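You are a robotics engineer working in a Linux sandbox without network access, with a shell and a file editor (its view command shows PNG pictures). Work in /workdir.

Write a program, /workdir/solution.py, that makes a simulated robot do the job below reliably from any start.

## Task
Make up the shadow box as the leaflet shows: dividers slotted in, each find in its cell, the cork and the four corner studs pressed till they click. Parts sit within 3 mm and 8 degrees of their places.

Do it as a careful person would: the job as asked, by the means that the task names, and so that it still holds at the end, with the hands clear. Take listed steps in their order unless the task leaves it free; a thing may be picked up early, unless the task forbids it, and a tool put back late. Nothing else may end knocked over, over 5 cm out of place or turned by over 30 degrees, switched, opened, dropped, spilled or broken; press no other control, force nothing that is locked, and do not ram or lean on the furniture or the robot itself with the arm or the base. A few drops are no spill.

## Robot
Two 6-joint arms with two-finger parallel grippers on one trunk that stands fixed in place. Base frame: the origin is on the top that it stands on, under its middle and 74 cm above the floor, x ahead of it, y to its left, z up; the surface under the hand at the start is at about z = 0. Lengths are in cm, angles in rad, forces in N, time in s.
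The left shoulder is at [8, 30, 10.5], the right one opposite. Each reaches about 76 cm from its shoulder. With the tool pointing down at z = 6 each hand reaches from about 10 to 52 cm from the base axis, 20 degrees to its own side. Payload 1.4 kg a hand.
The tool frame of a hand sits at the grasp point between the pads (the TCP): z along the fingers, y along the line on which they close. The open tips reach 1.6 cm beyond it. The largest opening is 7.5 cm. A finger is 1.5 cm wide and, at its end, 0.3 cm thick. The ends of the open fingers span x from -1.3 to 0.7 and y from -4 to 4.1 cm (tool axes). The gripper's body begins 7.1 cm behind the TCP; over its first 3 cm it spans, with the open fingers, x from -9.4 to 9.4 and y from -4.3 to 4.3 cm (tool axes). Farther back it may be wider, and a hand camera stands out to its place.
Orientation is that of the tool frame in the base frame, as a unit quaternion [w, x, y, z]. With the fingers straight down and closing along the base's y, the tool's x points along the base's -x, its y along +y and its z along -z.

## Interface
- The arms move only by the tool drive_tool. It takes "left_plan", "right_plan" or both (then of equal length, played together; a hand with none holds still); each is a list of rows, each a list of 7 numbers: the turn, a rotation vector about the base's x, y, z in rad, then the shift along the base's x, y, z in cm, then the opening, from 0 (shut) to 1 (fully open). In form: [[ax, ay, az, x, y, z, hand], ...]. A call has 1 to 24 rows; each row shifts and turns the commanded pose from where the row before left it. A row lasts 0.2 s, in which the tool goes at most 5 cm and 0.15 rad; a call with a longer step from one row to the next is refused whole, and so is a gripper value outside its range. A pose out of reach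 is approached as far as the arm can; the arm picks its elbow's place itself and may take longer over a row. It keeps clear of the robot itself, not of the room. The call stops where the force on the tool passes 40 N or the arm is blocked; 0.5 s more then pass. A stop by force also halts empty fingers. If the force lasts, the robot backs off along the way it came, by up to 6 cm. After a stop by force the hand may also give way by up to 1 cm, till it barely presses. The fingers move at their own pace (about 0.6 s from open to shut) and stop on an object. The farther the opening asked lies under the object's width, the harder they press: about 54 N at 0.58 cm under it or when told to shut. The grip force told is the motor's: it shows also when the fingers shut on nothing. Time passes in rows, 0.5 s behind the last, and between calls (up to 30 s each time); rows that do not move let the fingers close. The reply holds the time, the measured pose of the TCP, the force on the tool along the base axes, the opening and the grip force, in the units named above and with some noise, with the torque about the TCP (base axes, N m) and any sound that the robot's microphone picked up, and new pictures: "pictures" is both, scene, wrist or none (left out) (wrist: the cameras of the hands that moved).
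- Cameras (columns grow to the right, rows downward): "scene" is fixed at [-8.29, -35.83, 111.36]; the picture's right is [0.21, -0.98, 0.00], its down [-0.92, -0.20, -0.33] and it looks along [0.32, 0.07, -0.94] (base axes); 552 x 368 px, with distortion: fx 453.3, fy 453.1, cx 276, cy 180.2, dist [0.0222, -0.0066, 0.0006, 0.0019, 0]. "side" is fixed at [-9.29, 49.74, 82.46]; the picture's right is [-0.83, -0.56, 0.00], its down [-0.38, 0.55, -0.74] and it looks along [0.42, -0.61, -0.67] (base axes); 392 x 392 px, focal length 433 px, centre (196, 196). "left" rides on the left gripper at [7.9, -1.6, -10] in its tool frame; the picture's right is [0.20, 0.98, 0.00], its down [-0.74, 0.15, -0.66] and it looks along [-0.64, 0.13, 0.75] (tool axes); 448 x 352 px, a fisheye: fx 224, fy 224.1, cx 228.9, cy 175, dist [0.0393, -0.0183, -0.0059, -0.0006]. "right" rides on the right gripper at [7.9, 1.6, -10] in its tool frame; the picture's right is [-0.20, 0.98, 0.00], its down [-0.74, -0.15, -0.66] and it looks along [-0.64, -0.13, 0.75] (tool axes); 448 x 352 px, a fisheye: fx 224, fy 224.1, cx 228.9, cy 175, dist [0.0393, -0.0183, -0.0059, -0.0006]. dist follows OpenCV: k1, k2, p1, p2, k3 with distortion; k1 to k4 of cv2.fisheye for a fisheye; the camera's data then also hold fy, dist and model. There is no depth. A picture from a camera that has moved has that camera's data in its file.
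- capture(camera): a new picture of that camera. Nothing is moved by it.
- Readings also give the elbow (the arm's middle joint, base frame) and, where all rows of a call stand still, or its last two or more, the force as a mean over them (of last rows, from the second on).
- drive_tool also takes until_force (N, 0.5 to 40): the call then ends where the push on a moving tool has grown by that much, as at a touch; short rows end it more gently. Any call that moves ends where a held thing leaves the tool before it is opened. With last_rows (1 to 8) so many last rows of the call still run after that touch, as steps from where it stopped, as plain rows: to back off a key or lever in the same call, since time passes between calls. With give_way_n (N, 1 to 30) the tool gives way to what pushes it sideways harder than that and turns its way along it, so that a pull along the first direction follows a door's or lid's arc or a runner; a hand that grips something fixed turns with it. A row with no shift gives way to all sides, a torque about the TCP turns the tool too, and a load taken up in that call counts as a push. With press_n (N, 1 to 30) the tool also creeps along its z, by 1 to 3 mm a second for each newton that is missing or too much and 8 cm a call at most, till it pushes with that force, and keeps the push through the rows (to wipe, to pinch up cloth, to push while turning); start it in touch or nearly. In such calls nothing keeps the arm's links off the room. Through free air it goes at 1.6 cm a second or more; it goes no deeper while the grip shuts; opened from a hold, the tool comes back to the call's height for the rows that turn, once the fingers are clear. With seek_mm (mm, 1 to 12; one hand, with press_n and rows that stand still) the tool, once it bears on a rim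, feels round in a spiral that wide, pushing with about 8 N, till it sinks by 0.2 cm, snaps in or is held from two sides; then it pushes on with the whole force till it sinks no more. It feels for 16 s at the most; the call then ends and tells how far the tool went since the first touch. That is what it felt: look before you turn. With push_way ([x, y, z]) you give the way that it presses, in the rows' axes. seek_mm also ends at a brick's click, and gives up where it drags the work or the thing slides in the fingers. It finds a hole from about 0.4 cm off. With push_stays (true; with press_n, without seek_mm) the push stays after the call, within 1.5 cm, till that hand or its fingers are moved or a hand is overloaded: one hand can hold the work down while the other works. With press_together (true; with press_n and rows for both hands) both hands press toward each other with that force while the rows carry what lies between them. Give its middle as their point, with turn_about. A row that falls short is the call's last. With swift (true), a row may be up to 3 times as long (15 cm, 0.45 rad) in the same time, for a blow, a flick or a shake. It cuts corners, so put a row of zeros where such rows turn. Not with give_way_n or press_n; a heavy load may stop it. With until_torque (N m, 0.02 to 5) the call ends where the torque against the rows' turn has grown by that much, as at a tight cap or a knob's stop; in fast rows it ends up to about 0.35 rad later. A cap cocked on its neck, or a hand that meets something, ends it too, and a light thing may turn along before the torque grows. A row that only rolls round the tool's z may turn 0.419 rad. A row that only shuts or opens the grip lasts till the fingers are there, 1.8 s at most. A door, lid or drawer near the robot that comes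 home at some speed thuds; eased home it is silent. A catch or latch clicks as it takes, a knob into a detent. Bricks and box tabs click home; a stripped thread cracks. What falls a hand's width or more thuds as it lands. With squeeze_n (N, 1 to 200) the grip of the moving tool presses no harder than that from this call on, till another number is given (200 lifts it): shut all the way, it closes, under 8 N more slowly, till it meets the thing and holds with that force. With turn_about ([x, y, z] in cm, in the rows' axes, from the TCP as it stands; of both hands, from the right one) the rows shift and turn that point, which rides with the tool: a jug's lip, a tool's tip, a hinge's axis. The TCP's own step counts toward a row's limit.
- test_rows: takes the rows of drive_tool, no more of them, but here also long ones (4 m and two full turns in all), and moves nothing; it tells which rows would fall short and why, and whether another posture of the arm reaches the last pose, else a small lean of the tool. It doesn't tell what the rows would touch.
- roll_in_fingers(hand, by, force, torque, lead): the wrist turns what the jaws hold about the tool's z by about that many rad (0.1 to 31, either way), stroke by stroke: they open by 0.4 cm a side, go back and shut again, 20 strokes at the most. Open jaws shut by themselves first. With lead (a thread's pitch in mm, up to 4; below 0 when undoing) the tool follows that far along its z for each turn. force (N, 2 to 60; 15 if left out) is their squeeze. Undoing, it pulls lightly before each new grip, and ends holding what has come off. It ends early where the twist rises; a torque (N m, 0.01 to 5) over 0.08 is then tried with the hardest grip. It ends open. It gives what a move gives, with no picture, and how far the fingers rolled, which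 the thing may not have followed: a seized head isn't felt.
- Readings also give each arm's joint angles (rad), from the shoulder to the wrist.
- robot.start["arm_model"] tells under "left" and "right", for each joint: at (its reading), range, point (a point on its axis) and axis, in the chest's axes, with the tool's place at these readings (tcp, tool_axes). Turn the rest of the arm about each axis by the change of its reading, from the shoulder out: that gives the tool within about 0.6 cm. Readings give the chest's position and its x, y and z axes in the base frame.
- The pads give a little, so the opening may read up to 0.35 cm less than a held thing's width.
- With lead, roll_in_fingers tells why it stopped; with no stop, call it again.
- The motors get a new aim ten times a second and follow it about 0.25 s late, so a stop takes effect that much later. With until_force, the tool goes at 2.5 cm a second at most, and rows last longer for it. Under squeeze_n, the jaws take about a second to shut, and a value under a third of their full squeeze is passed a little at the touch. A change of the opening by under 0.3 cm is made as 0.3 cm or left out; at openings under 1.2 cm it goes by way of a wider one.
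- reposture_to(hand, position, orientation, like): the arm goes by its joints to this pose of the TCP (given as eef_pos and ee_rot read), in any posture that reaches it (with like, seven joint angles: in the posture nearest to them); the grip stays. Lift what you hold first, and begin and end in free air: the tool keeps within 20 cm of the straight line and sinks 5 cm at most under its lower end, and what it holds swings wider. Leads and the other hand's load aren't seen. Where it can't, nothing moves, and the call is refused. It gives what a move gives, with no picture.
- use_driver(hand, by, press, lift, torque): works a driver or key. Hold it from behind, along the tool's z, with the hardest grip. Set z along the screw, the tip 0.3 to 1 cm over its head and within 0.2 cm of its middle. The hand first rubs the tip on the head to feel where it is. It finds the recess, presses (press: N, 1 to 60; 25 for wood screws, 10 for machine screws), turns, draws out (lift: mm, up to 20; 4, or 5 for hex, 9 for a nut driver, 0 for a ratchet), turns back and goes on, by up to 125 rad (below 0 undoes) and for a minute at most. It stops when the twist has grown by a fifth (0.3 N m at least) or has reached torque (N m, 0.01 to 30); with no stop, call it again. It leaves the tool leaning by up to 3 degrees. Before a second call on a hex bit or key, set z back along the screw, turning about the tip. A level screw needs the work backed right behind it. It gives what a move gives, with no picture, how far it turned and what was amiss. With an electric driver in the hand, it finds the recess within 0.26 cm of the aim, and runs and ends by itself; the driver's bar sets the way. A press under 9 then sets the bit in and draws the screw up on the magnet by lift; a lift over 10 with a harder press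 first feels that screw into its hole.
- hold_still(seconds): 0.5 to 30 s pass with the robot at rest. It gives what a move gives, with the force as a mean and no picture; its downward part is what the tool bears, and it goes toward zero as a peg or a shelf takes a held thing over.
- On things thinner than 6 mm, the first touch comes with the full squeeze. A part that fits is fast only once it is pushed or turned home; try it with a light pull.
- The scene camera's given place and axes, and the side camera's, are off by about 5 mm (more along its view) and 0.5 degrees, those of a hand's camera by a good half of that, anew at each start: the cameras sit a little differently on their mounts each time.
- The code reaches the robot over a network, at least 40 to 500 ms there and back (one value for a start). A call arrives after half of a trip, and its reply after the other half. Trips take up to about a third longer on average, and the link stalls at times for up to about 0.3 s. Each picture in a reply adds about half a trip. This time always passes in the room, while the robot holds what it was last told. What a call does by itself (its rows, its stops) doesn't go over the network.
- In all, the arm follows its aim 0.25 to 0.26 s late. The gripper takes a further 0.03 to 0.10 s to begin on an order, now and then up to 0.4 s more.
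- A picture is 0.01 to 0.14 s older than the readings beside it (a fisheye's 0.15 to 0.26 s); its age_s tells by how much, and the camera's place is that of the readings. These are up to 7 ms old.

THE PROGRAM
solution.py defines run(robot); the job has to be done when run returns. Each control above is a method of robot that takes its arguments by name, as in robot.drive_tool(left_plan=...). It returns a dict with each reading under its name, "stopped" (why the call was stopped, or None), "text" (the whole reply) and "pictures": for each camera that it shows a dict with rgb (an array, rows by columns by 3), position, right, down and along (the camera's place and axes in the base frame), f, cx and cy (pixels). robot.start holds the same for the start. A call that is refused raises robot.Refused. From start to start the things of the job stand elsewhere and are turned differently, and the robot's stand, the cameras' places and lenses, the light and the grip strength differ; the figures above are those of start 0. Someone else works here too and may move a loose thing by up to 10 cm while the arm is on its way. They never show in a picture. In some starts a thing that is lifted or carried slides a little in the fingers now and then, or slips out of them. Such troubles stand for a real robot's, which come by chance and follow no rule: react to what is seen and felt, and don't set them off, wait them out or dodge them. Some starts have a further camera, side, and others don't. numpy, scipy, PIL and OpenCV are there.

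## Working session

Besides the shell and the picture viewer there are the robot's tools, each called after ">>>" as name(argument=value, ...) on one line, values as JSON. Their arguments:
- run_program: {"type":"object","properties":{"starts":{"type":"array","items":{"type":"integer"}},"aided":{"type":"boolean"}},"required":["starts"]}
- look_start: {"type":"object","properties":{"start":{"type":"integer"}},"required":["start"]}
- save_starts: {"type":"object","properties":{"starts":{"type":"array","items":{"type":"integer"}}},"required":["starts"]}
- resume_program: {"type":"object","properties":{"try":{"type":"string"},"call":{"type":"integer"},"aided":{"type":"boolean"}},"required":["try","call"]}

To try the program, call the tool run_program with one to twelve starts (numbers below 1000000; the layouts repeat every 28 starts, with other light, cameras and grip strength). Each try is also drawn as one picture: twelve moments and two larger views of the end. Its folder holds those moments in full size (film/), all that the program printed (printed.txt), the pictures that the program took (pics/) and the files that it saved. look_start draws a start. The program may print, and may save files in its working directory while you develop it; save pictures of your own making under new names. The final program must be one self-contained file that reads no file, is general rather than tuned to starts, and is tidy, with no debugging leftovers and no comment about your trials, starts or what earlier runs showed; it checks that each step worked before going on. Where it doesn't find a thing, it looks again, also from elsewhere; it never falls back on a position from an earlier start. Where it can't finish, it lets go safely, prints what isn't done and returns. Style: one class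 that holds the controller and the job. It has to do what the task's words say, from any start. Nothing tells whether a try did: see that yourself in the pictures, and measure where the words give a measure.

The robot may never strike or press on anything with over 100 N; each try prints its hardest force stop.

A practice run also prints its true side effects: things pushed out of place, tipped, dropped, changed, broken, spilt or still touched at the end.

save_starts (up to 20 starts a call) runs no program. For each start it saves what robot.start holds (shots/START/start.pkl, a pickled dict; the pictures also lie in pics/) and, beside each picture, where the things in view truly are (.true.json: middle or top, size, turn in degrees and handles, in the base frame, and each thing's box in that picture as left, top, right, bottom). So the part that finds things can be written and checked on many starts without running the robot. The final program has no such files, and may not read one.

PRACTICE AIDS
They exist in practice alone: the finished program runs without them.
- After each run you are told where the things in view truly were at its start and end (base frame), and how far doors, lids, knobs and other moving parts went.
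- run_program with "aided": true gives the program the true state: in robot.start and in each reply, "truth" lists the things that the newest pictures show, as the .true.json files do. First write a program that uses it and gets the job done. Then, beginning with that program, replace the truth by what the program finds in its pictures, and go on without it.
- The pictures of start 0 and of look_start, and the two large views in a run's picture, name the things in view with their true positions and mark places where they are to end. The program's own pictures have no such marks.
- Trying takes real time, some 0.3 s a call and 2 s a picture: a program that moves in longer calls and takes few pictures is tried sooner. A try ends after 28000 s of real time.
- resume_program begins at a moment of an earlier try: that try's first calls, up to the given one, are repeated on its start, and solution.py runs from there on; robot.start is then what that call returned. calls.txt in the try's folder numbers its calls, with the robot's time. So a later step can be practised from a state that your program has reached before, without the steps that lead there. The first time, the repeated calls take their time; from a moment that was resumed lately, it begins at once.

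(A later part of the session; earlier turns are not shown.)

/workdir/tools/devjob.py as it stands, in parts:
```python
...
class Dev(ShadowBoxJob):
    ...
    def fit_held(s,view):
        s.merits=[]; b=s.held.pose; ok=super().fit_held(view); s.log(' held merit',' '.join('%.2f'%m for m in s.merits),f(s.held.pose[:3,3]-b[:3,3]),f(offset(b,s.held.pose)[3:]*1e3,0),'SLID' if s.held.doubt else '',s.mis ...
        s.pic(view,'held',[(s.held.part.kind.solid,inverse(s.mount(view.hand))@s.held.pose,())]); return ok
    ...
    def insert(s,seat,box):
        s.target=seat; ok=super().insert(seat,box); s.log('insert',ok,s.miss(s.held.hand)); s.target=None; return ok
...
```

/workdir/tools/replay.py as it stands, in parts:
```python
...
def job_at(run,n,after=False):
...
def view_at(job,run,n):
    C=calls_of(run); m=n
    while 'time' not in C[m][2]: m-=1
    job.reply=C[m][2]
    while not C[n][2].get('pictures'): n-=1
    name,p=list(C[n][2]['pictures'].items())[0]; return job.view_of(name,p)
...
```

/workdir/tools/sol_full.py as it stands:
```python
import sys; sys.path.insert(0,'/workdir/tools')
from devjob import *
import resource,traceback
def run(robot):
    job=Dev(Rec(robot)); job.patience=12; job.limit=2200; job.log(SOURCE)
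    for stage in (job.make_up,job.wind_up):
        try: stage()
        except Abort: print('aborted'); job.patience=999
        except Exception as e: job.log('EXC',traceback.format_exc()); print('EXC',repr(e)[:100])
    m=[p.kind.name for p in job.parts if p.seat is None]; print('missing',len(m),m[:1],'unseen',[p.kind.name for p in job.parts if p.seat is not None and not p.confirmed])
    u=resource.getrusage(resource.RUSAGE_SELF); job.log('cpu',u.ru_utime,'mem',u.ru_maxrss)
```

View /workdir/runs/025_start57/film.png

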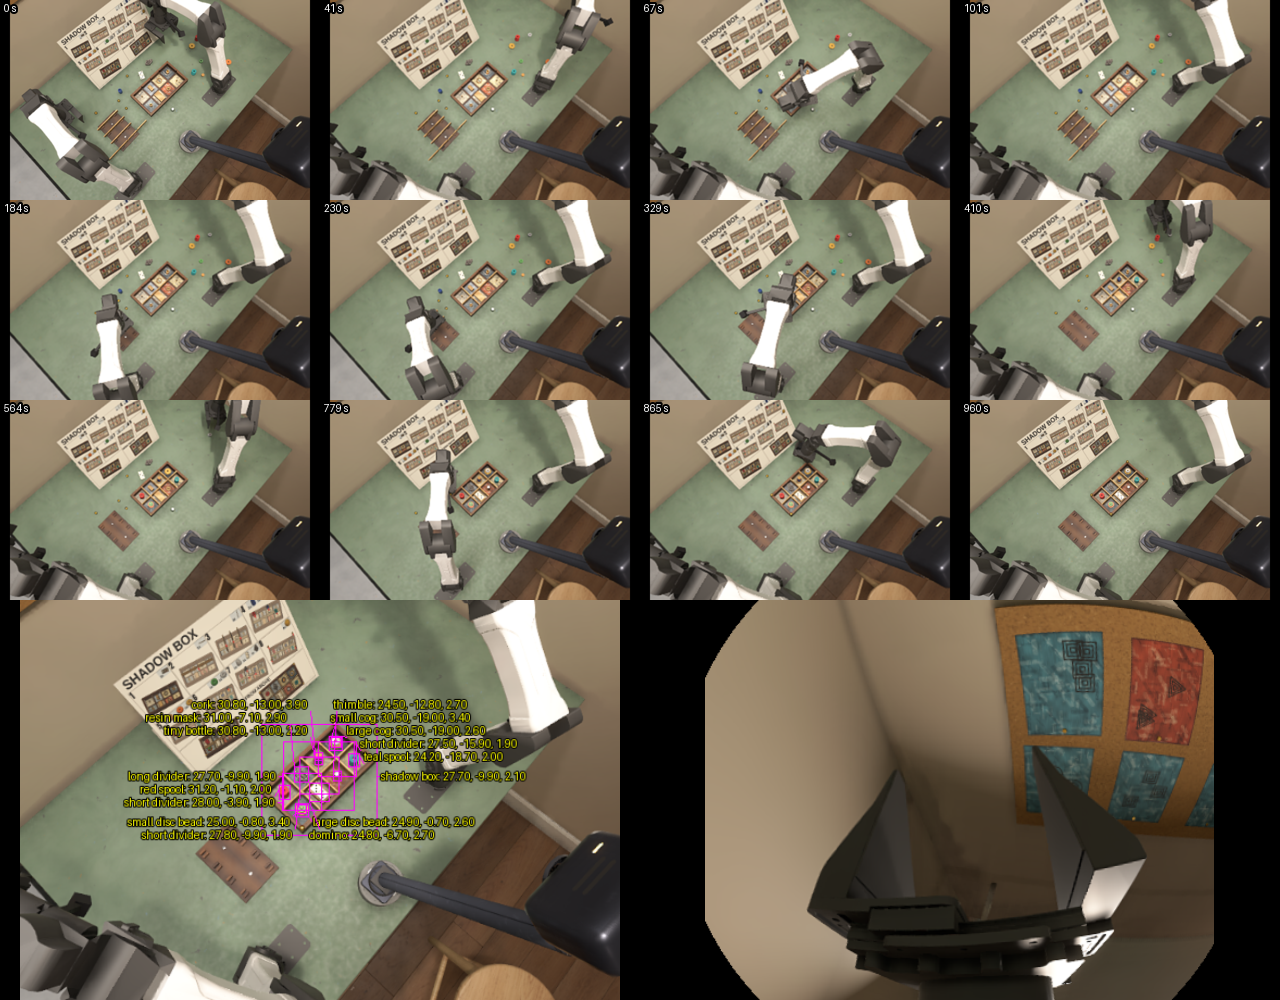

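```bash
cd /workdir; ls runs/025_start57 runs/025_start57/film | head -40; cat tools/leafmoved.py; cat tools/sum.py; cp final.py final_025.py
```

```text
runs/025_start57:
calls.txt
film
film.png
pics
printed.txt
solution.py

runs/025_start57/film:
00_0s.png
01_41s.png
02_67s.png
03_101s.png
04_184s.png
05_230s.png
06_329s.png
07_410s.png
08_564s.png
09_779s.png
10_865s.png
11_960s.png
# leafmoved.py RUN : first and last film frames overlaid (what moved shows coloured)
import sys,glob,cv2,numpy as np
ims=[]
for d in sorted(glob.glob(f'/workdir/runs/{sys.argv[1]}_start*'),key=lambda d:int(d.split('start')[1])):
    F=sorted(glob.glob(d+'/film/*.png'))
    if not F: continue
    a,b=(cv2.imread(f,0) for f in (F[0],F[-1])); im=cv2.resize(np.dstack([a,a,b]),(330,220),interpolation=cv2.INTER_AREA); cv2.putText(im,d.split('start')[1],(3,14),0,.5,(255,255,255),1); ims.append(im)
while len(ims)%4: ims.append(ims[0]*0)
cv2.imwrite('/workdir/v/a.png',np.vstack([np.hstack(ims[i:i+4]) for i in range(0,len(ims),4)]))
# sum.py RUN : one compact line per move from the logs
import sys,re,glob
def moves(path):
    out=[];cur=None
    for l in open(path):
        m=re.match(r'#(\d+) t(\d+) (.*)',l.rstrip())
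        if not m: continue
        n,t,s=int(m[1]),int(m[2]),m[3].strip()
        if s.startswith('PLAN') or s.startswith('FINAL'): cur=[n,s,[]]; out.append(cur)
        elif cur: cur[2].append(s)
        elif s.startswith(('STOCK','calibrate')): out.append([n,s,[]])
    return out
def brief(ev):
    o=[];taps=0
    for s in ev:
        if s.startswith('BLOCKED'): taps+=1
        if s.startswith('WIGGLE'): o.append('w')
        if s.startswith('UNSEEN') and 'unseen' not in o: o.append('unseen')
        if 'SLID' in s and 'slid' not in o: o.append('slid')
        if s.startswith('drive False'): o.append('X:'+s[12:75])
        if 'thud' in s: o.append('thud')
        if s.startswith(('pick False','insert False','LOSE','LOOK_','SET_DOWN','FIND_BOX','deliver','close False','STOCK','set_down -> False','table None','MISPLACED','NOT DONE')): o.append(s.split(' miss')[0] if s.startswith('insert') else s[:60])
    if taps: o.append(f'taps{taps}')
    return o
if __name__=='__main__':
  for d in sorted(glob.glob(f'/workdir/runs/{sys.argv[1]}*')):
    if len(sys.argv)>2 and d.split('start')[1] not in sys.argv[2:]: continue
    print('==',d[14:]); last=None;rep=0
    for n,s,ev in moves(d+'/log.txt'):
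        b=brief(ev)
        if s.startswith('calibrate True') or s=='STOCK missing []' or (s=='FINAL' and b in([],['unseen'])): continue
        if b or not any(e.startswith('SEATED') for e in ev):
            key=(s.split(' lean')[0],tuple(b))
            if key==last: rep+=1; continue
            if rep: print(f'   (+{rep} more)')
            last=key;rep=0; print(f' #{n}',s.replace('PLAN ',''),'|','; '.join(b)[:230])
    if rep: print(f'   (+{rep} more)')
```

```bash
cd /workdir; sed -i "s/'SET_DOWN','FIND_BOX',/'SET_DOWN','SQUARE_UP','FIND_BOX',/" tools/sum.py; mkdir -p /tmp/w && cd /tmp/w && python - <<'EOF'
import sys; sys.path.insert(0,'/workdir/tools')
from replay import *
import devjob
run='024_start75'; job=job_at(run,464); v=view_at(job,run,464); job.__class__=devjob.Dev; job.robot=Record(n=1)
job.fit_held(v); print(open('log.txt').read(), job.held.taps)
EOF
cd /workdir; cp tools/sol_full.py solution.py
```

```text
#1 t857  held merit 0.30 0.84 [-0.73 -0.01 -0.20] [0 -8 -0] SLID 
 12
```

>>> run_program(starts=[84,86,88,89,93,96,104,107,108,109,110,111])

```text
start 84: the program ran to its end; ended at 1501 s after 820 calls; force stops 0; side effects: none; picture: runs/026_start84/film.png
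truly, at the start (base frame, cm): shadow box middle [27.9, -19.5, 2.1], turned -88.0 degrees; red spool middle [29.3, -36.9, 1.4], turned -178.0 degrees; teal spool middle [18.2, -36.5, 1.4], turned -89.0 degrees; tiny bottle middle [38.9, -15.5, 1.6], turned -158.0 degrees; large cog middle [48.0, -55.4, 0.4], turned -138.0 degrees; small cog middle [17.4, -43.7, 0.4], turned -81.0 degrees; large disc bead middle [31.9, -42.1, 0.4], turned 51.0 degrees; small disc bead middle [12.6, -66.0, 0.4], turned -165.0 degrees; domino middle [46.0, -65.8, 0.5], turned 180.0 degrees; resin mask middle [35.3, -63.5, 0.5], turned 118.0 degrees; thimble middle [23.2, -42.4, 1.1], turned -77.0 degrees; long divider middle [23.1, 8.6, 1.8], turned -89.0 degrees; short divider middle [26.0, 8.3, 1.8], turned -90.0 degrees; short divider middle [30.5, 8.3, 1.8], turned -90.0 degrees; short divider middle [35.0, 8.3, 1.8], turned -90.0 degrees; cork middle [50.2, -39.0, 0.7], turned 82.0 degrees
truly, at the end (base frame, cm): shadow box middle [25.7, -14.6, 2.1], turned -90.0 degrees; red spool middle [28.9, -5.7, 2.0], turned -162.0 degrees; teal spool middle [22.6, -23.7, 2.0], turned -13.0 degrees; tiny bottle middle [28.9, -17.6, 2.2], turned 126.0 degrees; large cog middle [28.9, -23.7, 2.6], turned -168.0 degrees; large disc bead middle [22.6, -5.6, 2.6], turned 170.0 degrees; small disc bead middle [22.6, -5.6, 3.4], turned -31.0 degrees; domino middle [22.6, -11.6, 2.7], turned -90.0 degrees; resin mask middle [28.8, -11.7, 2.9], turned -90.0 degrees; thimble middle [22.6, -17.6, 2.7], turned -46.0 degrees; long divider middle [25.7, -14.6, 1.9], turned -90.0 degrees; short divider middle [25.7, -20.7, 1.9], turned 180.0 degrees; short divider middle [25.7, -14.7, 1.9], turned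 -180.0 degrees; short divider middle [25.7, -8.7, 1.9], turned -180.0 degrees; corner stud middle [19.1, -2.3, 3.7], turned 180.0 degrees; corner stud middle [32.4, -2.3, 3.7], turned 155.0 degrees
missing 0 [] unseen []

start 86: the program ran to its end; ended at 897 s after 495 calls; force stops 0; side effects: none; picture: runs/026_start86/film.png
truly, at the start (base frame, cm): shadow box middle [28.7, 10.5, 2.1], turned -92.0 degrees; red spool middle [26.5, -32.5, 1.4], turned -137.0 degrees; teal spool middle [50.0, -23.4, 1.4], turned -62.0 degrees; tiny bottle middle [39.7, 2.9, 1.6], turned 103.0 degrees; large cog middle [37.4, -7.5, 0.4], turned 106.0 degrees; small cog middle [40.4, 16.3, 0.4], turned -178.0 degrees; large disc bead middle [31.4, -26.9, 0.4], turned -2.0 degrees; small disc bead middle [30.2, -12.0, 0.4], turned 65.0 degrees; domino middle [5.0, -8.3, 0.5], turned 33.0 degrees; resin mask middle [12.8, -19.1, 0.5], turned -108.0 degrees; thimble middle [15.3, -1.9, 1.1], turned -98.0 degrees; long divider middle [21.5, 38.3, 1.8], turned -90.0 degrees; short divider middle [26.0, 38.3, 1.8], turned -90.0 degrees; short divider middle [30.5, 38.3, 1.8], turned -90.0 degrees; short divider middle [35.0, 38.3, 1.8], turned -90.0 degrees; cork middle [36.4, -23.9, 0.7], turned -25.0 degrees
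truly, at the end (base frame, cm): shadow box middle [28.7, 10.5, 2.1], turned -92.0 degrees; red spool middle [32.1, 19.4, 2.0], turned -19.0 degrees; teal spool middle [25.3, 1.5, 2.0], turned -16.0 degrees; tiny bottle middle [31.8, 7.4, 2.2], turned -16.0 degrees; large cog middle [31.6, 1.3, 2.6], turned 110.0 degrees; small cog middle [31.6, 1.3, 3.4], turned 158.0 degrees; large disc bead middle [25.9, 19.5, 2.6], turned 58.0 degrees; small disc bead middle [25.8, 19.6, 3.4], turned 126.0 degrees; domino middle [25.6, 13.6, 2.7], turned -92.0 degrees; resin mask middle [31.9, 13.4, 2.9], turned -92.0 degrees; thimble middle [25.4, 7.6, 2.7], turned -22.0 degrees; long divider middle [28.7, 10.5, 1.9], turned 88.0 degrees; short divider middle [28.5, 4.5, 1.9], turned 178.0 degrees; short divider middle [28.8, 10.5, 1.9], turned 178.0 degrees; short divider middle [28.9, 16.5, 1.9], turned 178.0 degrees; cork middle [31.8, 7.4, 3.9], turned 20.0 degrees
missing 0 [] unseen []

start 88: the program ran to its end; ended at 1048 s after 624 calls; force stops 0; side effects: none; picture: runs/026_start88/film.png
truly, at the start (base frame, cm): shadow box middle [21.3, -3.1, 2.1], turned 168.0 degrees; red spool middle [29.1, -34.9, 1.4], turned 165.0 degrees; teal spool middle [34.4, -38.1, 1.4], turned 19.0 degrees; tiny bottle middle [39.1, -40.8, 1.6], turned 62.0 degrees; large cog middle [33.8, -22.4, 0.4], turned 108.0 degrees; small cog middle [0.0, -36.8, 0.4], turned 82.0 degrees; large disc bead middle [26.1, -28.0, 0.4], turned 65.0 degrees; small disc bead middle [31.1, -44.5, 0.4], turned 128.0 degrees; domino middle [1.5, -14.5, 0.5], turned 55.0 degrees; resin mask middle [11.8, -21.2, 0.5], turned 14.0 degrees; thimble middle [23.8, -43.2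, 1.1], turned 135.0 degrees; long divider middle [16.5, 23.3, 1.8], turned -90.0 degrees; short divider middle [21.0, 23.3, 1.8], turned -90.0 degrees; short divider middle [25.5, 23.3, 1.8], turned -90.0 degrees; short divider middle [30.0, 23.3, 1.8], turned -90.0 degrees; cork middle [22.7, -48.5, 0.7], turned 8.0 degrees
truly, at the end (base frame, cm): shadow box middle [21.3, -3.2, 2.1], turned 168.0 degrees; red spool middle [29.5, -8.2, 2.0], turned -102.0 degrees; teal spool middle [13.2, 1.8, 2.0], turned 124.0 degrees; tiny bottle middle [17.8, -5.6, 2.2], turned 108.0 degrees; large cog middle [11.9, -4.4, 2.6], turned 140.0 degrees; small cog middle [0.0, -36.8, 0.4], turned 82.0 degrees; large disc bead middle [30.8, -2.0, 2.6], turned 141.0 degrees; small disc bead middle [30.8, -2.0, 3.4], turned -169.0 degrees; domino middle [1.5, -14.5, 0.5], turned 55.0 degrees; resin mask middle [11.8, -21.2, 0.5], turned 14.0 degrees; thimble middle [23.8, -43.2, 1.1], turned 135.0 degrees; long divider middle [21.4, -3.2, 1.9], turned 168.0 degrees; short divider middle [21.3, -3.2, 1.9], turned -102.0 degrees; short divider middle [15.5, -1.9, 1.9], turned -102.0 degrees; short divider middle [27.3, -4.4, 1.9], turned -102.0 degrees; cork middle [17.8, -5.6, 3.9], turned 144.0 degrees
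missing 8 ['small cog'] unseen []

start 89: the program ran to its end; ended at 1204 s after 591 calls; force stops 0; side effects: none; picture: runs/026_start89/film.png
truly, at the start (base frame, cm): shadow box middle [27.2, 6.8, 2.1], turned -178.0 degrees; red spool middle [28.2, -12.7, 1.4], turned 13.0 degrees; teal spool middle [13.3, -42.0, 1.4], turned 62.0 degrees; large cog middle [28.4, -33.9, 0.4], turned 122.0 degrees; small cog middle [29.7, -6.8, 0.4], turned -56.0 degrees; large disc bead middle [39.9, -18.0, 0.4], turned 34.0 degrees; small disc bead middle [19.4, -4.9, 0.4], turned -59.0 degrees; domino middle [38.7, -28.3, 0.5], turned -64.0 degrees; resin mask middle [5.9, -9.5, 0.5], turned 22.0 degrees; thimble middle [15.4, -31.4, 1.1], turned 170.0 degrees; long divider middle [21.5, 28.3, 1.8], turned -90.0 degrees; short divider middle [26.0, 28.3, 1.8], turned -90.0 degrees; short divider middle [30.5, 28.3, 1.8], turned -90.0 degrees; short divider middle [35.0, 28.3, 1.8], turned -90.0 degrees; cork middle [34.1, -11.3, 0.7], turned 51.0 degrees; corner stud middle [33.1, 17.3, 0.5], turned -60.0 degrees
truly, at the end (base frame, cm): shadow box middle [27.2, 6.8, 2.1], turned -177.0 degrees; red spool middle [36.3, 4.1, 2.0], turned 13.0 degrees; teal spool middle [18.0, 9.6, 2.0], turned 166.0 degrees; tiny bottle middle [24.4, 3.6, 2.2], turned -9.0 degrees; large cog middle [18.3, 3.2, 2.6], turned -179.0 degrees; small cog middle [18.4, 3.3, 3.4], turned -1.0 degrees; large disc bead middle [36.1, 10.4, 2.6], turned 64.0 degrees; small disc bead middle [36.1, 10.4, 3.4], turned -14.0 degrees; domino middle [30.1, 10.1, 2.7], turned 2.0 degrees; resin mask middle [30.4, 3.8, 2.9], turned -177.0 degrees; thimble middle [24.1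, 9.8, 2.7], turned 67.0 degrees; long divider middle [27.2, 6.9, 1.9], turned 2.0 degrees; short divider middle [27.1, 6.9, 1.9], turned -87.0 degrees; short divider middle [21.2, 6.6, 1.9], turned -87.0 degrees; short divider middle [33.2, 7.1, 1.9], turned -88.0 degrees; cork middle [24.4, 3.6, 3.9], turned 81.0 degrees
missing 0 [] unseen []

start 93: the program ran to its end; ended at 1406 s after 690 calls; force stops 2, the hardest at 40 N; side effects: none; picture: runs/026_start93/film.png
truly, at the start (base frame, cm): shadow box middle [20.9, 9.0, 2.1], turned -17.0 degrees; red spool middle [21.8, -31.1, 1.4], turned 143.0 degrees; teal spool middle [39.1, -9.8, 1.4], turned -49.0 degrees; tiny bottle middle [41.1, 4.7, 1.6], turned -20.0 degrees; large cog middle [11.8, -14.8, 0.4], turned -74.0 degrees; small cog middle [35.0, -15.8, 0.4], turned -75.0 degrees; large disc bead middle [29.7, -16.7, 0.4], turned 20.0 degrees; small disc bead middle [43.8, -16.1, 0.4], turned 45.0 degrees; domino middle [42.7, -32.0, 0.5], turned -132.0 degrees; resin mask middle [30.1, -9.6, 0.5], turned 177.0 degrees; thimble middle [21.4, -4.6, 1.1], turned 6.0 degrees; long divider middle [23.3, 38.5, 1.8], turned -93.0 degrees; short divider middle [26.0, 38.3, 1.8], turned -90.0 degrees; short divider middle [30.5, 38.3, 1.8], turned -90.0 degrees; short divider middle [35.0, 38.3, 1.8], turned -90.0 degrees; cork middle [30.5, -29.0, 0.7], turned -151.0 degrees
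truly, at the end (base frame, cm): shadow box middle [23.4, -12.5, 2.1], turned -17.0 degrees; red spool middle [15.8, -6.9, 2.0], turned -103.0 degrees; teal spool middle [31.2, -18.1, 2.0], turned -52.0 degrees; tiny bottle middle [27.3, -10.4, 2.2], turned -8.0 degrees; large cog middle [33.0, -12.2, 2.6], turned -95.0 degrees; small cog middle [32.9, -12.2, 3.4], turned -56.0 degrees; large disc bead middle [13.9, -12.9, 2.6], turned 106.0 degrees; small disc bead middle [13.9, -12.9, 3.4], turned -153.0 degrees; domino middle [19.6, -14.6, 2.7], turned -17.0 degrees; resin mask middle [21.4, -8.7, 2.9], turned -17.0 degrees; thimble middle [25.4, -16.3, 2.7], turned 19.0 degrees; long divider middle [23.4, -12.5, 1.9], turned 163.0 degrees; short divider middle [23.4, -12.5, 1.9], turned 73.0 degrees; short divider middle [17.7, -10.8, 1.9], turned 73.0 degrees; short divider middle [29.2, -14.3, 1.9], turned 73.0 degrees; cork middle [27.3, -10.4, 3.9], turned -95.0 degrees
missing 1 ['corner stud'] unseen []

start 96: the program ran to its end; ended at 1654 s after 860 calls; force stops 0; side effects: none; picture: runs/026_start96/film.png
truly, at the start (base frame, cm): shadow box middle [26.5, -14.8, 2.1], turned -2.0 degrees; red spool middle [20.5, -37.6, 1.4], turned 53.0 degrees; teal spool middle [35.3, -29.4, 1.4], turned -77.0 degrees; tiny bottle middle [32.1, -42.4, 1.6], turned -88.0 degrees; large cog middle [20.4, -48.8, 0.4], turned -17.0 degrees; small cog middle [30.1, -28.2, 0.4], turned -63.0 degrees; large disc bead middle [10.1, -48.0, 0.4], turned 93.0 degrees; small disc bead middle [45.0, -59.0, 0.4], turned 35.0 degrees; domino middle [27.3, -35.3, 0.5], turned -112.0 degrees; resin mask middle [46.7, -45.8, 0.5], turned 132.0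 degrees; thimble middle [14.2, -39.8, 1.1], turned -107.0 degrees; long divider middle [21.5, 8.3, 1.8], turned -90.0 degrees; short divider middle [26.0, 8.3, 1.8], turned -90.0 degrees; short divider middle [30.5, 8.3, 1.8], turned -90.0 degrees; short divider middle [35.0, 8.3, 1.8], turned -90.0 degrees; cork middle [39.4, -43.7, 0.7], turned 118.0 degrees
truly, at the end (base frame, cm): shadow box middle [26.5, -14.8, 2.1], turned -2.0 degrees; red spool middle [17.7, -11.3, 2.0], turned -148.0 degrees; teal spool middle [35.4, -18.4, 2.0], turned -96.0 degrees; tiny bottle middle [29.7, -11.8, 2.2], turned -64.0 degrees; large cog middle [35.6, -12.1, 2.6], turned 73.0 degrees; small cog middle [35.7, -12.1, 3.4], turned -77.0 degrees; large disc bead middle [17.4, -17.6, 2.6], turned -92.0 degrees; small disc bead middle [17.4, -17.6, 3.4], turned 164.0 degrees; domino middle [23.4, -17.9, 2.7], turned -2.0 degrees; resin mask middle [23.7, -11.6, 2.9], turned -2.0 degrees; thimble middle [29.4, -18.1, 2.7], turned 7.0 degrees; long divider middle [26.5, -14.9, 1.9], turned 178.0 degrees; short divider middle [20.5, -14.6, 1.9], turned -93.0 degrees; short divider middle [32.5, -15.1, 1.9], turned -92.0 degrees; short divider middle [26.5, -14.9, 1.9], turned -92.0 degrees; cork middle [29.7, -11.8, 3.9], turned -142.0 degrees
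aborted
missing 1 ['corner stud'] unseen []

start 104: the program ran to its end; ended at 1425 s after 744 calls; force stops 2, the hardest at 40 N; side effects: none; picture: runs/026_start104/film.png
truly, at the start (base frame, cm): shadow box middle [22.7, -13.4, 2.1], turned -90.0 degrees; teal spool middle [41.2, -52.2, 1.4], turned 143.0 degrees; tiny bottle middle [37.2, -7.4, 1.6], turned -112.0 degrees; large cog middle [4.6, -17.1, 0.4], turned -90.0 degrees; small cog middle [34.5, -28.3, 0.4], turned 12.0 degrees; large disc bead middle [33.1, -39.1, 0.4], turned -67.0 degrees; small disc bead middle [40.6, -32.3, 0.4], turned -123.0 degrees; domino middle [0.7, -46.7, 0.5], turned 76.0 degrees; resin mask middle [21.1, -33.0, 0.5], turned -41.0 degrees; thimble middle [44.7, -46.5, 1.1], turned -39.0 degrees; long divider middle [16.5, 13.3, 1.8], turned -90.0 degrees; short divider middle [21.0, 13.3, 1.8], turned -90.0 degrees; short divider middle [25.5, 13.3, 1.8], turned -90.0 degrees; short divider middle [30.0, 13.3, 1.8], turned -90.0 degrees; cork middle [36.4, -32.6, 0.7], turned -121.0 degrees; corner stud middle [30.3, 2.4, 0.5], turned -65.0 degrees
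truly, at the end (base frame, cm): shadow box middle [28.5, -26.1, 2.1], turned -9.0 degrees; red spool middle [20.0, -21.6, 2.0], turned 154.0 degrees; teal spool middle [36.8, -30.6, 2.0], turned -145.0 degrees; tiny bottle middle [31.9, -23.4, 2.2], turned 15.0 degrees; large cog middle [37.8, -24.3, 2.6], turned -85.0 degrees; small cog middle [37.8, -24.3, 3.4], turned 134.0 degrees; large disc bead middle [19.1, -27.8, 2.6], turned 120.0 degrees; small disc bead middle [19.1, -27.8, 3.4], turned 15.0 degrees; domino middle [25.0, -28.7, 2.7], turned -9.0 degrees; resin mask middle [25.9, -22.4, 2.9], turned -9.0 degrees; thimble middle [30.9, -29.6, 2.7], turned 117.0 degrees; long divider middle [28.4, -26.0, 1.9], turned -9.0 degrees; short divider middle [34.4, -26.9, 1.9], turned -99.0 degrees; short divider middle [28.4, -26.0, 1.9], turned -99.0 degrees; short divider middle [22.5, -25.1, 1.9], turned -99.0 degrees; cork middle [31.9, -23.4, 3.9], turned 6.0 degrees
missing 1 ['corner stud'] unseen []

start 107: the program ran to its end; ended at 1005 s after 499 calls; force stops 0; side effects: none; picture: runs/026_start107/film.png
truly, at the start (base frame, cm): shadow box middle [28.0, 0.0, 2.1], turned -90.0 degrees; red spool middle [23.4, -32.0, 1.4], turned -180.0 degrees; teal spool middle [35.7, -30.6, 1.4], turned -148.0 degrees; tiny bottle middle [38.8, -13.5, 1.6], turned 17.0 degrees; large cog middle [40.0, -0.3, 0.4], turned 26.0 degrees; small cog middle [9.4, -11.9, 0.4], turned 156.0 degrees; large disc bead middle [13.3, -46.7, 0.4], turned -137.0 degrees; small disc bead middle [22.3, -22.4, 0.4], turned 68.0 degrees; domino middle [33.3, -18.1, 0.5], turned 86.0 degrees; resin mask middle [36.6, -37.2, 0.5], turned -164.0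 degrees; thimble middle [13.2, -5.5, 1.1], turned -106.0 degrees; long divider middle [21.5, 28.3, 1.8], turned -90.0 degrees; short divider middle [26.0, 28.3, 1.8], turned -90.0 degrees; short divider middle [30.5, 28.3, 1.8], turned -90.0 degrees; short divider middle [35.0, 28.3, 1.8], turned -90.0 degrees; cork middle [30.9, -26.7, 0.7], turned -129.0 degrees
truly, at the end (base frame, cm): shadow box middle [28.0, 0.0, 2.1], turned -90.0 degrees; red spool middle [31.2, 8.9, 2.0], turned -79.0 degrees; teal spool middle [24.9, -9.0, 2.0], turned -145.0 degrees; tiny bottle middle [31.2, -3.0, 2.2], turned -14.0 degrees; large cog middle [31.1, -9.0, 2.6], turned 37.0 degrees; small cog middle [31.2, -9.0, 3.4], turned 124.0 degrees; large disc bead middle [24.8, 8.9, 2.6], turned 54.0 degrees; small disc bead middle [24.9, 9.0, 3.4], turned -160.0 degrees; domino middle [24.9, 3.0, 2.7], turned 90.0 degrees; resin mask middle [31.2, 3.0, 2.9], turned -90.0 degrees; thimble middle [24.9, -3.0, 2.7], turned 179.0 degrees; long divider middle [28.0, 0.0, 1.9], turned -90.0 degrees; short divider middle [28.0, 6.0, 1.9], turned 0.0 degrees; short divider middle [28.1, -6.0, 1.9], turned 0.0 degrees; short divider middle [28.0, 0.1, 1.9], turned 0.0 degrees; cork middle [31.2, -3.0, 3.9], turned -86.0 degrees
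missing 0 [] unseen []

start 108: the program ran to its end; ended at 1195 s after 596 calls; force stops 0; side effects: none; picture: runs/026_start108/film.png
truly, at the start (base frame, cm): shadow box middle [31.0, 9.2, 2.1], turned -165.0 degrees; red spool middle [7.6, -5.7, 1.4], turned -179.0 degrees; teal spool middle [34.6, -35.3, 1.4], turned 61.0 degrees; tiny bottle middle [28.0, -27.1, 1.6], turned -170.0 degrees; large cog middle [5.0, -15.7, 0.4], turned 15.0 degrees; small cog middle [17.0, -35.3, 0.4], turned 18.0 degrees; large disc bead middle [36.9, -28.6, 0.4], turned -81.0 degrees; small disc bead middle [39.9, -34.3, 0.4], turned -43.0 degrees; domino middle [26.2, -18.2, 0.5], turned -154.0 degrees; resin mask middle [35.1, -12.1, 0.5], turned -79.0 degrees; thimble middle [31.2, 26.4, 1.1], turned -143.0 degrees; long divider middle [23.0, 38.5, 1.8], turned -94.0 degrees; short divider middle [26.0, 38.3, 1.8], turned -90.0 degrees; short divider middle [30.5, 38.3, 1.8], turned -90.0 degrees; short divider middle [35.0, 38.3, 1.8], turned -90.0 degrees; cork middle [25.6, -5.6, 0.7], turned 168.0 degrees
truly, at the end (base frame, cm): shadow box middle [31.0, 9.2, 2.1], turned -165.0 degrees; red spool middle [40.5, 8.5, 2.0], turned -167.0 degrees; teal spool middle [21.5, 10.0, 2.0], turned 178.0 degrees; tiny bottle middle [28.9, 5.4, 2.2], turned -172.0 degrees; large cog middle [23.1, 3.8, 2.6], turned 12.0 degrees; small cog middle [23.0, 3.9, 3.4], turned -79.0 degrees; large disc bead middle [38.9, 14.5, 2.6], turned -23.0 degrees; small disc bead middle [38.9, 14.5, 3.4], turned 30.0 degrees; domino middle [33.1, 13.0, 2.7], turned -164.0 degrees; resin mask middle [34.7, 6.9, 2.9], turned -165.0 degrees; thimble middle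 [27.3, 11.4, 2.7], turned 155.0 degrees; long divider middle [31.0, 9.2, 1.9], turned -165.0 degrees; short divider middle [25.2, 7.7, 1.9], turned 105.0 degrees; short divider middle [31.0, 9.2, 1.9], turned 105.0 degrees; short divider middle [36.7, 10.7, 1.9], turned 105.0 degrees; cork middle [28.9, 5.4, 3.9], turned 178.0 degrees
missing 0 [] unseen []

start 109: the program ran to its end; ended at 893 s after 506 calls; force stops 0; side effects: none; picture: runs/026_start109/film.png
truly, at the start (base frame, cm): shadow box middle [31.4, 12.4, 2.1], turned -93.0 degrees; red spool middle [34.0, -22.4, 1.4], turned -61.0 degrees; teal spool middle [44.7, -17.5, 1.4], turned -4.0 degrees; tiny bottle middle [32.6, -4.2, 1.6], turned -90.0 degrees; large cog middle [24.3, -18.1, 0.4], turned -58.0 degrees; small cog middle [45.3, 0.8, 0.4], turned 105.0 degrees; large disc bead middle [24.0, -10.8, 0.4], turned -92.0 degrees; small disc bead middle [35.6, -30.3, 0.4], turned 128.0 degrees; domino middle [18.7, 5.6, 0.5], turned 149.0 degrees; resin mask middle [11.3, 10.3, 0.5], turned -10.0 degrees; thimble middle [13.5, -9.7, 1.1], turned 145.0 degrees; long divider middle [21.5, 38.3, 1.8], turned -90.0 degrees; short divider middle [26.0, 38.3, 1.8], turned -90.0 degrees; short divider middle [30.5, 38.3, 1.8], turned -90.0 degrees; short divider middle [35.0, 38.3, 1.8], turned -90.0 degrees; cork middle [29.5, -9.1, 0.7], turned -109.0 degrees
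truly, at the end (base frame, cm): shadow box middle [31.4, 12.4, 2.1], turned -93.0 degrees; red spool middle [35.0, 21.2, 2.0], turned -17.0 degrees; teal spool middle [27.8, 3.5, 2.0], turned 54.0 degrees; tiny bottle middle [34.5, 9.3, 2.2], turned -124.0 degrees; large cog middle [34.1, 3.2, 2.6], turned -43.0 degrees; small cog middle [34.1, 3.2, 3.4], turned 119.0 degrees; large disc bead middle [28.7, 21.6, 2.6], turned -21.0 degrees; small disc bead middle [28.8, 21.6, 3.4], turned -175.0 degrees; domino middle [28.4, 15.6, 2.7], turned -93.0 degrees; resin mask middle [34.8, 15.2, 2.9], turned -92.0 degrees; thimble middle [28.2, 9.7, 2.7], turned -69.0 degrees; long divider middle [31.4, 12.5, 1.9], turned 87.0 degrees; short divider middle [31.2, 6.4, 1.9], turned 177.0 degrees; short divider middle [31.5, 12.5, 1.9], turned 177.0 degrees; short divider middle [31.8, 18.4, 1.9], turned 177.0 degrees; cork middle [34.5, 9.3, 3.9], turned -82.0 degrees
missing 0 [] unseen []

start 110: the program ran to its end; ended at 1096 s after 558 calls; force stops 0; side effects: none; picture: runs/026_start110/film.png
truly, at the start (base frame, cm): shadow box middle [24.0, 9.9, 2.1], turned -89.0 degrees; red spool middle [26.8, -8.1, 1.4], turned 56.0 degrees; teal spool middle [30.4, -22.2, 1.4], turned 118.0 degrees; tiny bottle middle [31.2, -11.8, 1.6], turned -9.0 degrees; large cog middle [22.3, -30.3, 0.4], turned 64.0 degrees; small cog middle [8.4, -12.6, 0.4], turned 30.0 degrees; large disc bead middle [42.6, -6.3, 0.4], turned -30.0 degrees; small disc bead middle [45.8, -22.7, 0.4], turned 149.0 degrees; domino middle [41.0, 1.8, 0.5], turned 91.0 degrees; resin mask middle [37.0, -7.1, 0.5], turned -13.0 degrees; thimble middle [9.6, 0.5, 1.1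], turned -130.0 degrees; long divider middle [21.5, 38.3, 1.8], turned -90.0 degrees; short divider middle [26.0, 38.3, 1.8], turned -90.0 degrees; short divider middle [30.5, 38.3, 1.8], turned -90.0 degrees; short divider middle [35.0, 38.3, 1.8], turned -90.0 degrees; cork middle [43.0, -28.7, 0.7], turned -3.0 degrees
truly, at the end (base frame, cm): shadow box middle [24.0, 10.0, 2.1], turned -89.0 degrees; red spool middle [27.0, 19.1, 2.0], turned 70.0 degrees; teal spool middle [21.1, 0.9, 2.0], turned 106.0 degrees; tiny bottle middle [27.3, 7.0, 2.2], turned -54.0 degrees; large cog middle [27.3, 1.0, 2.6], turned 166.0 degrees; small cog middle [27.4, 1.1, 3.4], turned 16.0 degrees; large disc bead middle [20.7, 18.9, 2.6], turned 31.0 degrees; small disc bead middle [20.7, 18.9, 3.4], turned -163.0 degrees; domino middle [20.9, 12.9, 2.7], turned 91.0 degrees; resin mask middle [27.2, 13.0, 2.9], turned -89.0 degrees; thimble middle [20.9, 6.8, 2.7], turned -174.0 degrees; long divider middle [24.0, 10.0, 1.9], turned 91.0 degrees; short divider middle [24.2, 4.0, 1.9], turned -179.0 degrees; short divider middle [24.1, 10.0, 1.9], turned -179.0 degrees; short divider middle [24.0, 16.0, 1.9], turned -179.0 degrees; cork middle [27.3, 7.0, 3.9], turned -3.0 degrees
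missing 0 [] unseen []

start 111: the program ran to its end; ended at 808 s after 356 calls; force stops 0; side effects: none; picture: runs/026_start111/film.png
truly, at the start (base frame, cm): shadow box middle [26.0, -26.3, 2.1], turned -56.0 degrees; red spool middle [67.6, -31.7, 1.4], turned -66.0 degrees; teal spool middle [48.7, -27.6, 1.4], turned -65.0 degrees; tiny bottle middle [49.5, -10.4, 1.6], turned 75.0 degrees; large cog middle [68.4, -38.3, 0.4], turned 117.0 degrees; small cog middle [62.5, -25.6, 0.4], turned -141.0 degrees; large disc bead middle [47.1, -33.6, 0.4], turned 56.0 degrees; small disc bead middle [45.1, -13.2, 0.4], turned 163.0 degrees; domino middle [35.0, -14.4, 0.5], turned -169.0 degrees; resin mask middle [39.6, -48.3, 0.5], turned -16.0 degrees; thimble middle [63.9, -42.1, 1.1], turned 135.0 degrees; long divider middle [10.4, 0.8, 1.8], turned -48.0 degrees; short divider middle [12.5, 3.0, 1.8], turned -45.0 degrees; short divider middle [15.7, 6.2, 1.8], turned -45.0 degrees; short divider middle [18.9, 9.4, 1.8], turned -45.0 degrees; cork middle [41.2, -37.8, 0.7], turned -13.0 degrees
truly, at the end (base frame, cm): shadow box middle [24.4, -32.9, 2.1], turned -56.0 degrees; red spool middle [67.6, -31.7, 1.4], turned -66.0 degrees; teal spool middle [48.7, -27.6, 1.4], turned -65.0 degrees; tiny bottle middle [49.5, -10.4, 1.6], turned 75.0 degrees; large cog middle [68.4, -38.3, 0.4], turned 117.0 degrees; small cog middle [62.5, -25.6, 0.4], turned -141.0 degrees; large disc bead middle [47.1, -33.6, 0.4], turned 56.0 degrees; small disc bead middle [45.1, -13.2, 0.4], turned 163.0 degrees; domino middle [35.0, -14.4, 0.5], turned -169.0 degrees; resin mask middle [39.6, -48.3, 0.5], turned -16.0 degrees;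 thimble middle [63.9, -42.1, 1.1], turned 135.0 degrees; long divider middle [24.4, -32.9, 1.9], turned 124.0 degrees; short divider middle [27.6, -37.8, 1.9], turned -146.0 degrees; short divider middle [24.4, -32.8, 1.9], turned -146.0 degrees; short divider middle [18.9, 9.4, 1.8], turned -45.0 degrees; cork middle [41.2, -37.8, 0.7], turned -13.0 degrees
missing 16 ['short divider'] unseen []
```

```bash
cd /workdir; python tools/sum.py 026 | cut -c1-250; python tools/leafmoved.py 026
```

```text
== 026_start104
 #203 red spool right lean 10 cost 10.1 w2.4/3.7 lead 0 gap 0.1 from [12 -37] to [26 -5] | 
 #215 red spool right lean 30 cost 11.9 w2.4/3.7 lead 3 gap 0.0 from [12 -37] to [5 -60] relay | SET_DOWN
 #296 large cog right lean 20 cost 6.0 w3.4/4.2 lead 0 gap 0.8 from [4 -17] to [25 -23] | 
 #418 corner stud right lean 10 cost 1.5 w1.2/3.2 lead 0 gap 14.9 from [30 2] to [16 -1] | close False 0.0 43.2; pick False
 #428 corner stud right lean 10 cost 1.5 w1.2/3.2 lead 0 gap 14.8 from [30 2] to [16 -1] | LOOK_AGAIN; pick False
 #500 corner stud right lean 20 cost 4.9 w1.2/3.2 lead 0 gap 19.6 from [42 9] to [15 -26] | w; w; w; w; w; w; insert False; deliver -> False; SET_DOWN; table None; table None; table None; table None; table None; table None; table None; table None; ta
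== 026_start107
 #44 long divider left lean 0 cost 1.3 w0.4/2.4 lead 0 gap 5.1 from [21 28] to [27 -0] | unseen
 #70 short divider left lean 0 cost 1.5 w0.4/2.4 lead 0 gap 13.5 from [30 28] to [27 -6] | w
   (+1 more)
 #328 domino right lean 0 cost 1.3 w2.2/4.2 lead 0 gap 13.8 from [32 -19] to [24 3] | w; w; w; w; w; w; w; taps7
== 026_start108
 #185 red spool left lean 10 cost 2.3 w2.4/4.3 lead 0 gap 1.7 from [6 -6] to [39 7] | X:None ["left hand out of reach, approached as far as the arm can; table None; pick False
 #215 cork right lean 0 cost 0.9 w1.6/3.6 lead 0 gap 11.5 from [24 -6] to [28 5] | w; w
 #357 small bead right lean 30 cost 2.1 w2.1/4.1 lead 0 gap 12.5 from [37 -36] to [38 13] | unseen
 #382 small cog right lean 0 cost 1.3 w2.2/4.2 lead 0 gap 1.5 from [14 -36] to [22 3] | w; w; w; w; w; unseen
== 026_start109
 #331 domino left lean 0 cost 1.2 w2.2/4.2 lead 0 gap 6.5 from [19 6] to [29 16] | w; w; w; w; w; w; w; taps6
 #472 corner stud left lean 20 cost 2.4 w1.2/3.2 lead 0 gap 18.1 from [46 10] to [38 -0] | unseen
== 026_start110
 #358 mask right lean 10 cost 2.3 w3.1/5.1 lead 0 gap 16.5 from [36 -7] to [26 13] | taps1
 #409 corner stud left lean 10 cost 1.9 w1.2/3.2 lead 0 gap 16.9 from [43 10] to [29 22] | w; w; taps2
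 #470 corner stud left lean 20 cost 1.9 w1.2/3.2 lead 0 gap 16.8 from [44 22] to [30 -2] | w; w; taps1
 #520 corner stud left lean 20 cost 3.7 w1.2/3.2 lead 0 gap 1.5 from [9 18] to [16 22] | pick False
 #522 corner stud left lean 20 cost 3.8 w1.2/2.5 lead 0 gap 1.5 from [9 18] to [16 22] | unseen; taps1
== 026_start111
 #47 long divider right lean 20 cost 2.5 w0.4/1.7 lead 0 gap 1.4 from [11 0] to [24 -34] | slid; w
 #74 short divider right lean 0 cost 1.1 w0.4/2.4 lead 0 gap 3.2 from [13 3] to [27 -39] | w; w; w; insert False; SQUARE_UP; w
 #144 None | LOOK_EVERYWHERE; STOCK missing []
   (+10 more)
== 026_start84
 #90 short divider right lean 10 cost 1.6 w0.4/2.4 lead 0 gap 14.7 from [30 9] to [28 -19] | w
 #199 None | LOOK_EVERYWHERE; STOCK missing []
   (+5 more)
 #454 domino right lean 30 cost 3.4 w2.2/4.2 lead 0 gap 19.5 from [46 -65] to [24 -16] | slid
 #497 corner stud right lean 10 cost 1.5 w1.2/3.2 lead 0 gap 13.4 from [27 -2] to [20 -7] | insert False; deliver -> False; SET_DOWN; table None
 #653 corner stud right lean 10 cost 1.5 w1.2/3.2 lead 0 gap 7.6 from [17 0] to [21 -6] | FIND_BOX_AGAIN
 #726 corner stud left lean 0 cost 6.4 w1.2/3.2 lead 0 gap 19.2 from [47 18] to [-9 -6] relay | SET_DOWN
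 #746 corner stud right lean 38 cost 5.4 w1.2/3.2 lead 0 gap 19.1 from [39 20] to [19 -27] | w; w; w; insert False; deliver -> False; SET_DOWN; taps3
== 026_start86
 #100 short divider left lean 0 cost 1.5 w0.4/2.4 lead 0 gap 13.9 from [29 39] to [28 11] | w
 #167 teal spool right lean 10 cost 1.7 w2.4/4.3 lead 0 gap 11.7 from [51 -22] to [25 2] | slid
 #189 red spool right lean 30 cost 2.7 w2.4/4.3 lead 0 gap 5.3 from [28 -32] to [31 20] | slid
 #232 large bead right lean 30 cost 2.8 w3.0/5.0 lead 0 gap 4.5 from [32 -26] to [25 20] | taps1
 #279 small bead left lean 10 cost 1.4 w2.1/4.1 lead 0 gap 12.7 from [31 -11] to [25 20] | slid; unseen
 #364 mask right lean 20 cost 4.8 w3.1/5.1 lead 0 gap 1.4 from [14 -19] to [11 0] relay | SET_DOWN
 #420 corner stud left lean 10 cost 1.5 w1.2/3.2 lead 0 gap 2.6 from [16 26] to [21 23] | unseen
== 026_start88
 #73 short divider left lean 0 cost 1.2 w0.4/2.4 lead 0 gap 9.5 from [26 23] to [16 -2] | slid; w; w; w; insert False; SQUARE_UP; deliver -> False; SET_DOWN
 #136 short divider left lean 0 cost 1.7 w0.4/2.4 lead 0 gap 5.2 from [22 23] to [21 -3] | w
 #163 short divider left lean 0 cost 1.9 w0.4/2.4 lead 0 gap 13.5 from [30 23] to [27 -5] | w; w; insert False; SQUARE_UP; w; w; insert False; SQUARE_UP
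 #374 small cog right lean 10 cost 14.8 w2.2/3.5 lead 0 gap -0.3 from [-0 -37] to [12 -4] | 
   (+1 more)
 #384 None | LOOK_EVERYWHERE; STOCK missing []
 #406 small cog right lean 10 cost 12.4 w2.2/3.5 lead 0 gap -0.1 from [-1 -37] to [12 -4] | 
   (+1 more)
 #421 None | LOOK_EVERYWHERE; STOCK missing []
 #443 small cog right lean 10 cost 11.4 w2.2/3.5 lead 0 gap 0.0 from [-1 -37] to [12 -4] | 
   (+1 more)
 #456 None | LOOK_EVERYWHERE; STOCK missing []
 #478 small cog right lean 10 cost 11.7 w2.2/3.5 lead 0 gap -0.0 from [-1 -37] to [12 -4] | 
   (+1 more)
 #493 None | LOOK_EVERYWHERE; STOCK missing []
 #515 small cog right lean 10 cost 12.1 w2.2/3.5 lead 0 gap -0.1 from [-1 -37] to [12 -4] | 
   (+1 more)
 #528 None | LOOK_EVERYWHERE; STOCK missing []
 #550 small cog right lean 10 cost 11.6 w2.2/3.5 lead 0 gap -0.0 from [-1 -37] to [12 -4] | 
   (+1 more)
 #565 None | LOOK_EVERYWHERE; STOCK missing []
 #587 small cog right lean 10 cost 11.7 w2.2/3.5 lead 0 gap -0.0 from [-1 -37] to [12 -4] | 
   (+1 more)
 #600 None | LOOK_EVERYWHERE; STOCK missing []
== 026_start89
 #49 long divider left lean 0 cost 1.5 w0.4/2.4 lead 0 gap 5.0 from [23 28] to [28 6] | unseen
 #77 short divider left lean 0 cost 1.3 w0.4/2.4 lead 0 gap 13.3 from [32 28] to [22 6] | w
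   (+1 more)
 #156 bottle right lean 10 cost 1.5 w2.0/4.0 lead 0 gap 12.2 from [51 -43] to [25 3] | close False 0.0 0.1; pick False
 #171 bottle right lean 10 cost 2.0 w2.0/4.0 lead 0 gap 14.8 from [52 -44] to [25 3] | LOOK_AGAIN; pick False
 #328 small cog right lean 0 cost 1.0 w2.2/4.2 lead 0 gap 12.1 from [30 -8] to [19 3] | slid
 #400 mask right lean 20 cost 8.2 w3.1/4.4 lead 0 gap 0.4 from [6 -9] to [19 -6] relay | SET_DOWN
 #503 corner stud left lean 10 cost 4.1 w1.2/3.2 lead 0 gap 18.9 from [50 19] to [40 -0] | w; w; w; w; w; w; w; w; unseen; taps8
== 026_start93
 #50 long divider left lean 0 cost 1.1 w0.4/2.4 lead 0 gap 10.1 from [25 39] to [22 9] | w; unseen
 #151 bottle left lean 10 cost 1.2 w2.0/4.0 lead 0 gap 12.6 from [42 4] to [26 11] | slid; taps1
 #270 large cog left lean 10 cost 1.9 w3.4/5.3 lead 0 gap 1.5 from [12 -15] to [31 9] | LOOK_AGAIN; pick False
 #384 mask right lean 10 cost 3.8 w3.1/5.1 lead 0 gap 12.9 from [31 -10] to [11 -2] relay | SET_DOWN
 #480 corner stud left lean 10 cost 4.4 w1.2/3.2 lead 0 gap 13.6 from [46 43] to [12 19] | X:None ["left hand out of reach, approached as far as the arm can; X:None ["left hand out of reach, approached as far as the arm can; X:None ["left hand out of
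 #595 corner stud left lean 10 cost 6.6 w1.2/3.2 lead 0 gap 2.6 from [9 -2] to [12 20] | FIND_BOX_AGAIN; deliver -> False; SET_DOWN; table None
 #628 corner stud left lean 10 cost 6.4 w1.2/3.2 lead 0 gap 3.2 from [19 -2] to [12 20] | X:stopped in row 3 (left hand): the force on the tool passed its ; table None; pick False
 #633 corner stud left lean 10 cost 6.4 w1.2/3.2 lead 0 gap 10.6 from [19 -2] to [12 20] | table None; pick False
   (+6 more)
 #668 corner stud left lean 0 cost 6.8 w1.2/3.2 lead 0 gap 8.9 from [19 -2] to [12 20] | X:stopped in row 3 (left hand): the force on the tool passed its ; table None; pick False
 #674 corner stud left lean 10 cost 7.2 w1.2/3.2 lead 0 gap 10.5 from [19 -2] to [12 20] | table None; pick False
 #679 corner stud left lean 0 cost 7.3 w1.2/2.5 lead 0 gap 11.2 from [19 -2] to [12 20] | LOOK_AGAIN; pick False
== 026_start96
 #47 long divider right lean 10 cost 1.1 w0.4/2.4 lead 0 gap 9.0 from [22 8] to [26 -16] | slid; w; unseen
 #76 short divider right lean 10 cost 1.2 w0.4/2.4 lead 0 gap 15.7 from [31 7] to [32 -16] | w
 #103 short divider left lean 10 cost 1.5 w0.4/2.4 lead 0 gap 12.3 from [26 8] to [20 -15] | w; unseen
 #130 short divider right lean 10 cost 1.8 w0.4/2.4 lead 0 gap 15.1 from [36 7] to [26 -16] | w; w; w; insert False; SQUARE_UP; w; w; insert False; SQUARE_UP; w; w; insert False; SQUARE_UP; w; w; insert False; SQUARE_UP; w; w; insert False; SQUARE_UP
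 #332 short divider right lean 0 cost 1.9 w0.4/2.4 lead 0 gap 1.9 from [13 6] to [26 -16] | w
 #477 small bead right lean 10 cost 1.3 w2.1/4.1 lead 0 gap 12.9 from [42 -61] to [17 -18] | slid
 #520 thimble right lean 0 cost 1.0 w1.8/3.8 lead 0 gap 1.9 from [12 -40] to [29 -19] | LOOK_AGAIN; pick False
 #544 domino right lean 0 cost 1.2 w2.2/4.2 lead 0 gap 4.9 from [26 -36] to [23 -19] | taps1
 #639 corner stud left lean 30 cost 3.1 w1.2/3.2 lead 0 gap 16.5 from [46 18] to [13 -21] | FIND_BOX_AGAIN; w; w; insert False; deliver -> False; SET_DOWN
 #838 corner stud left lean 30 cost 3.4 w1.2/3.2 lead 0 gap 18.6 from [52 10] to [13 -21] | FIND_BOX_AGAIN
```

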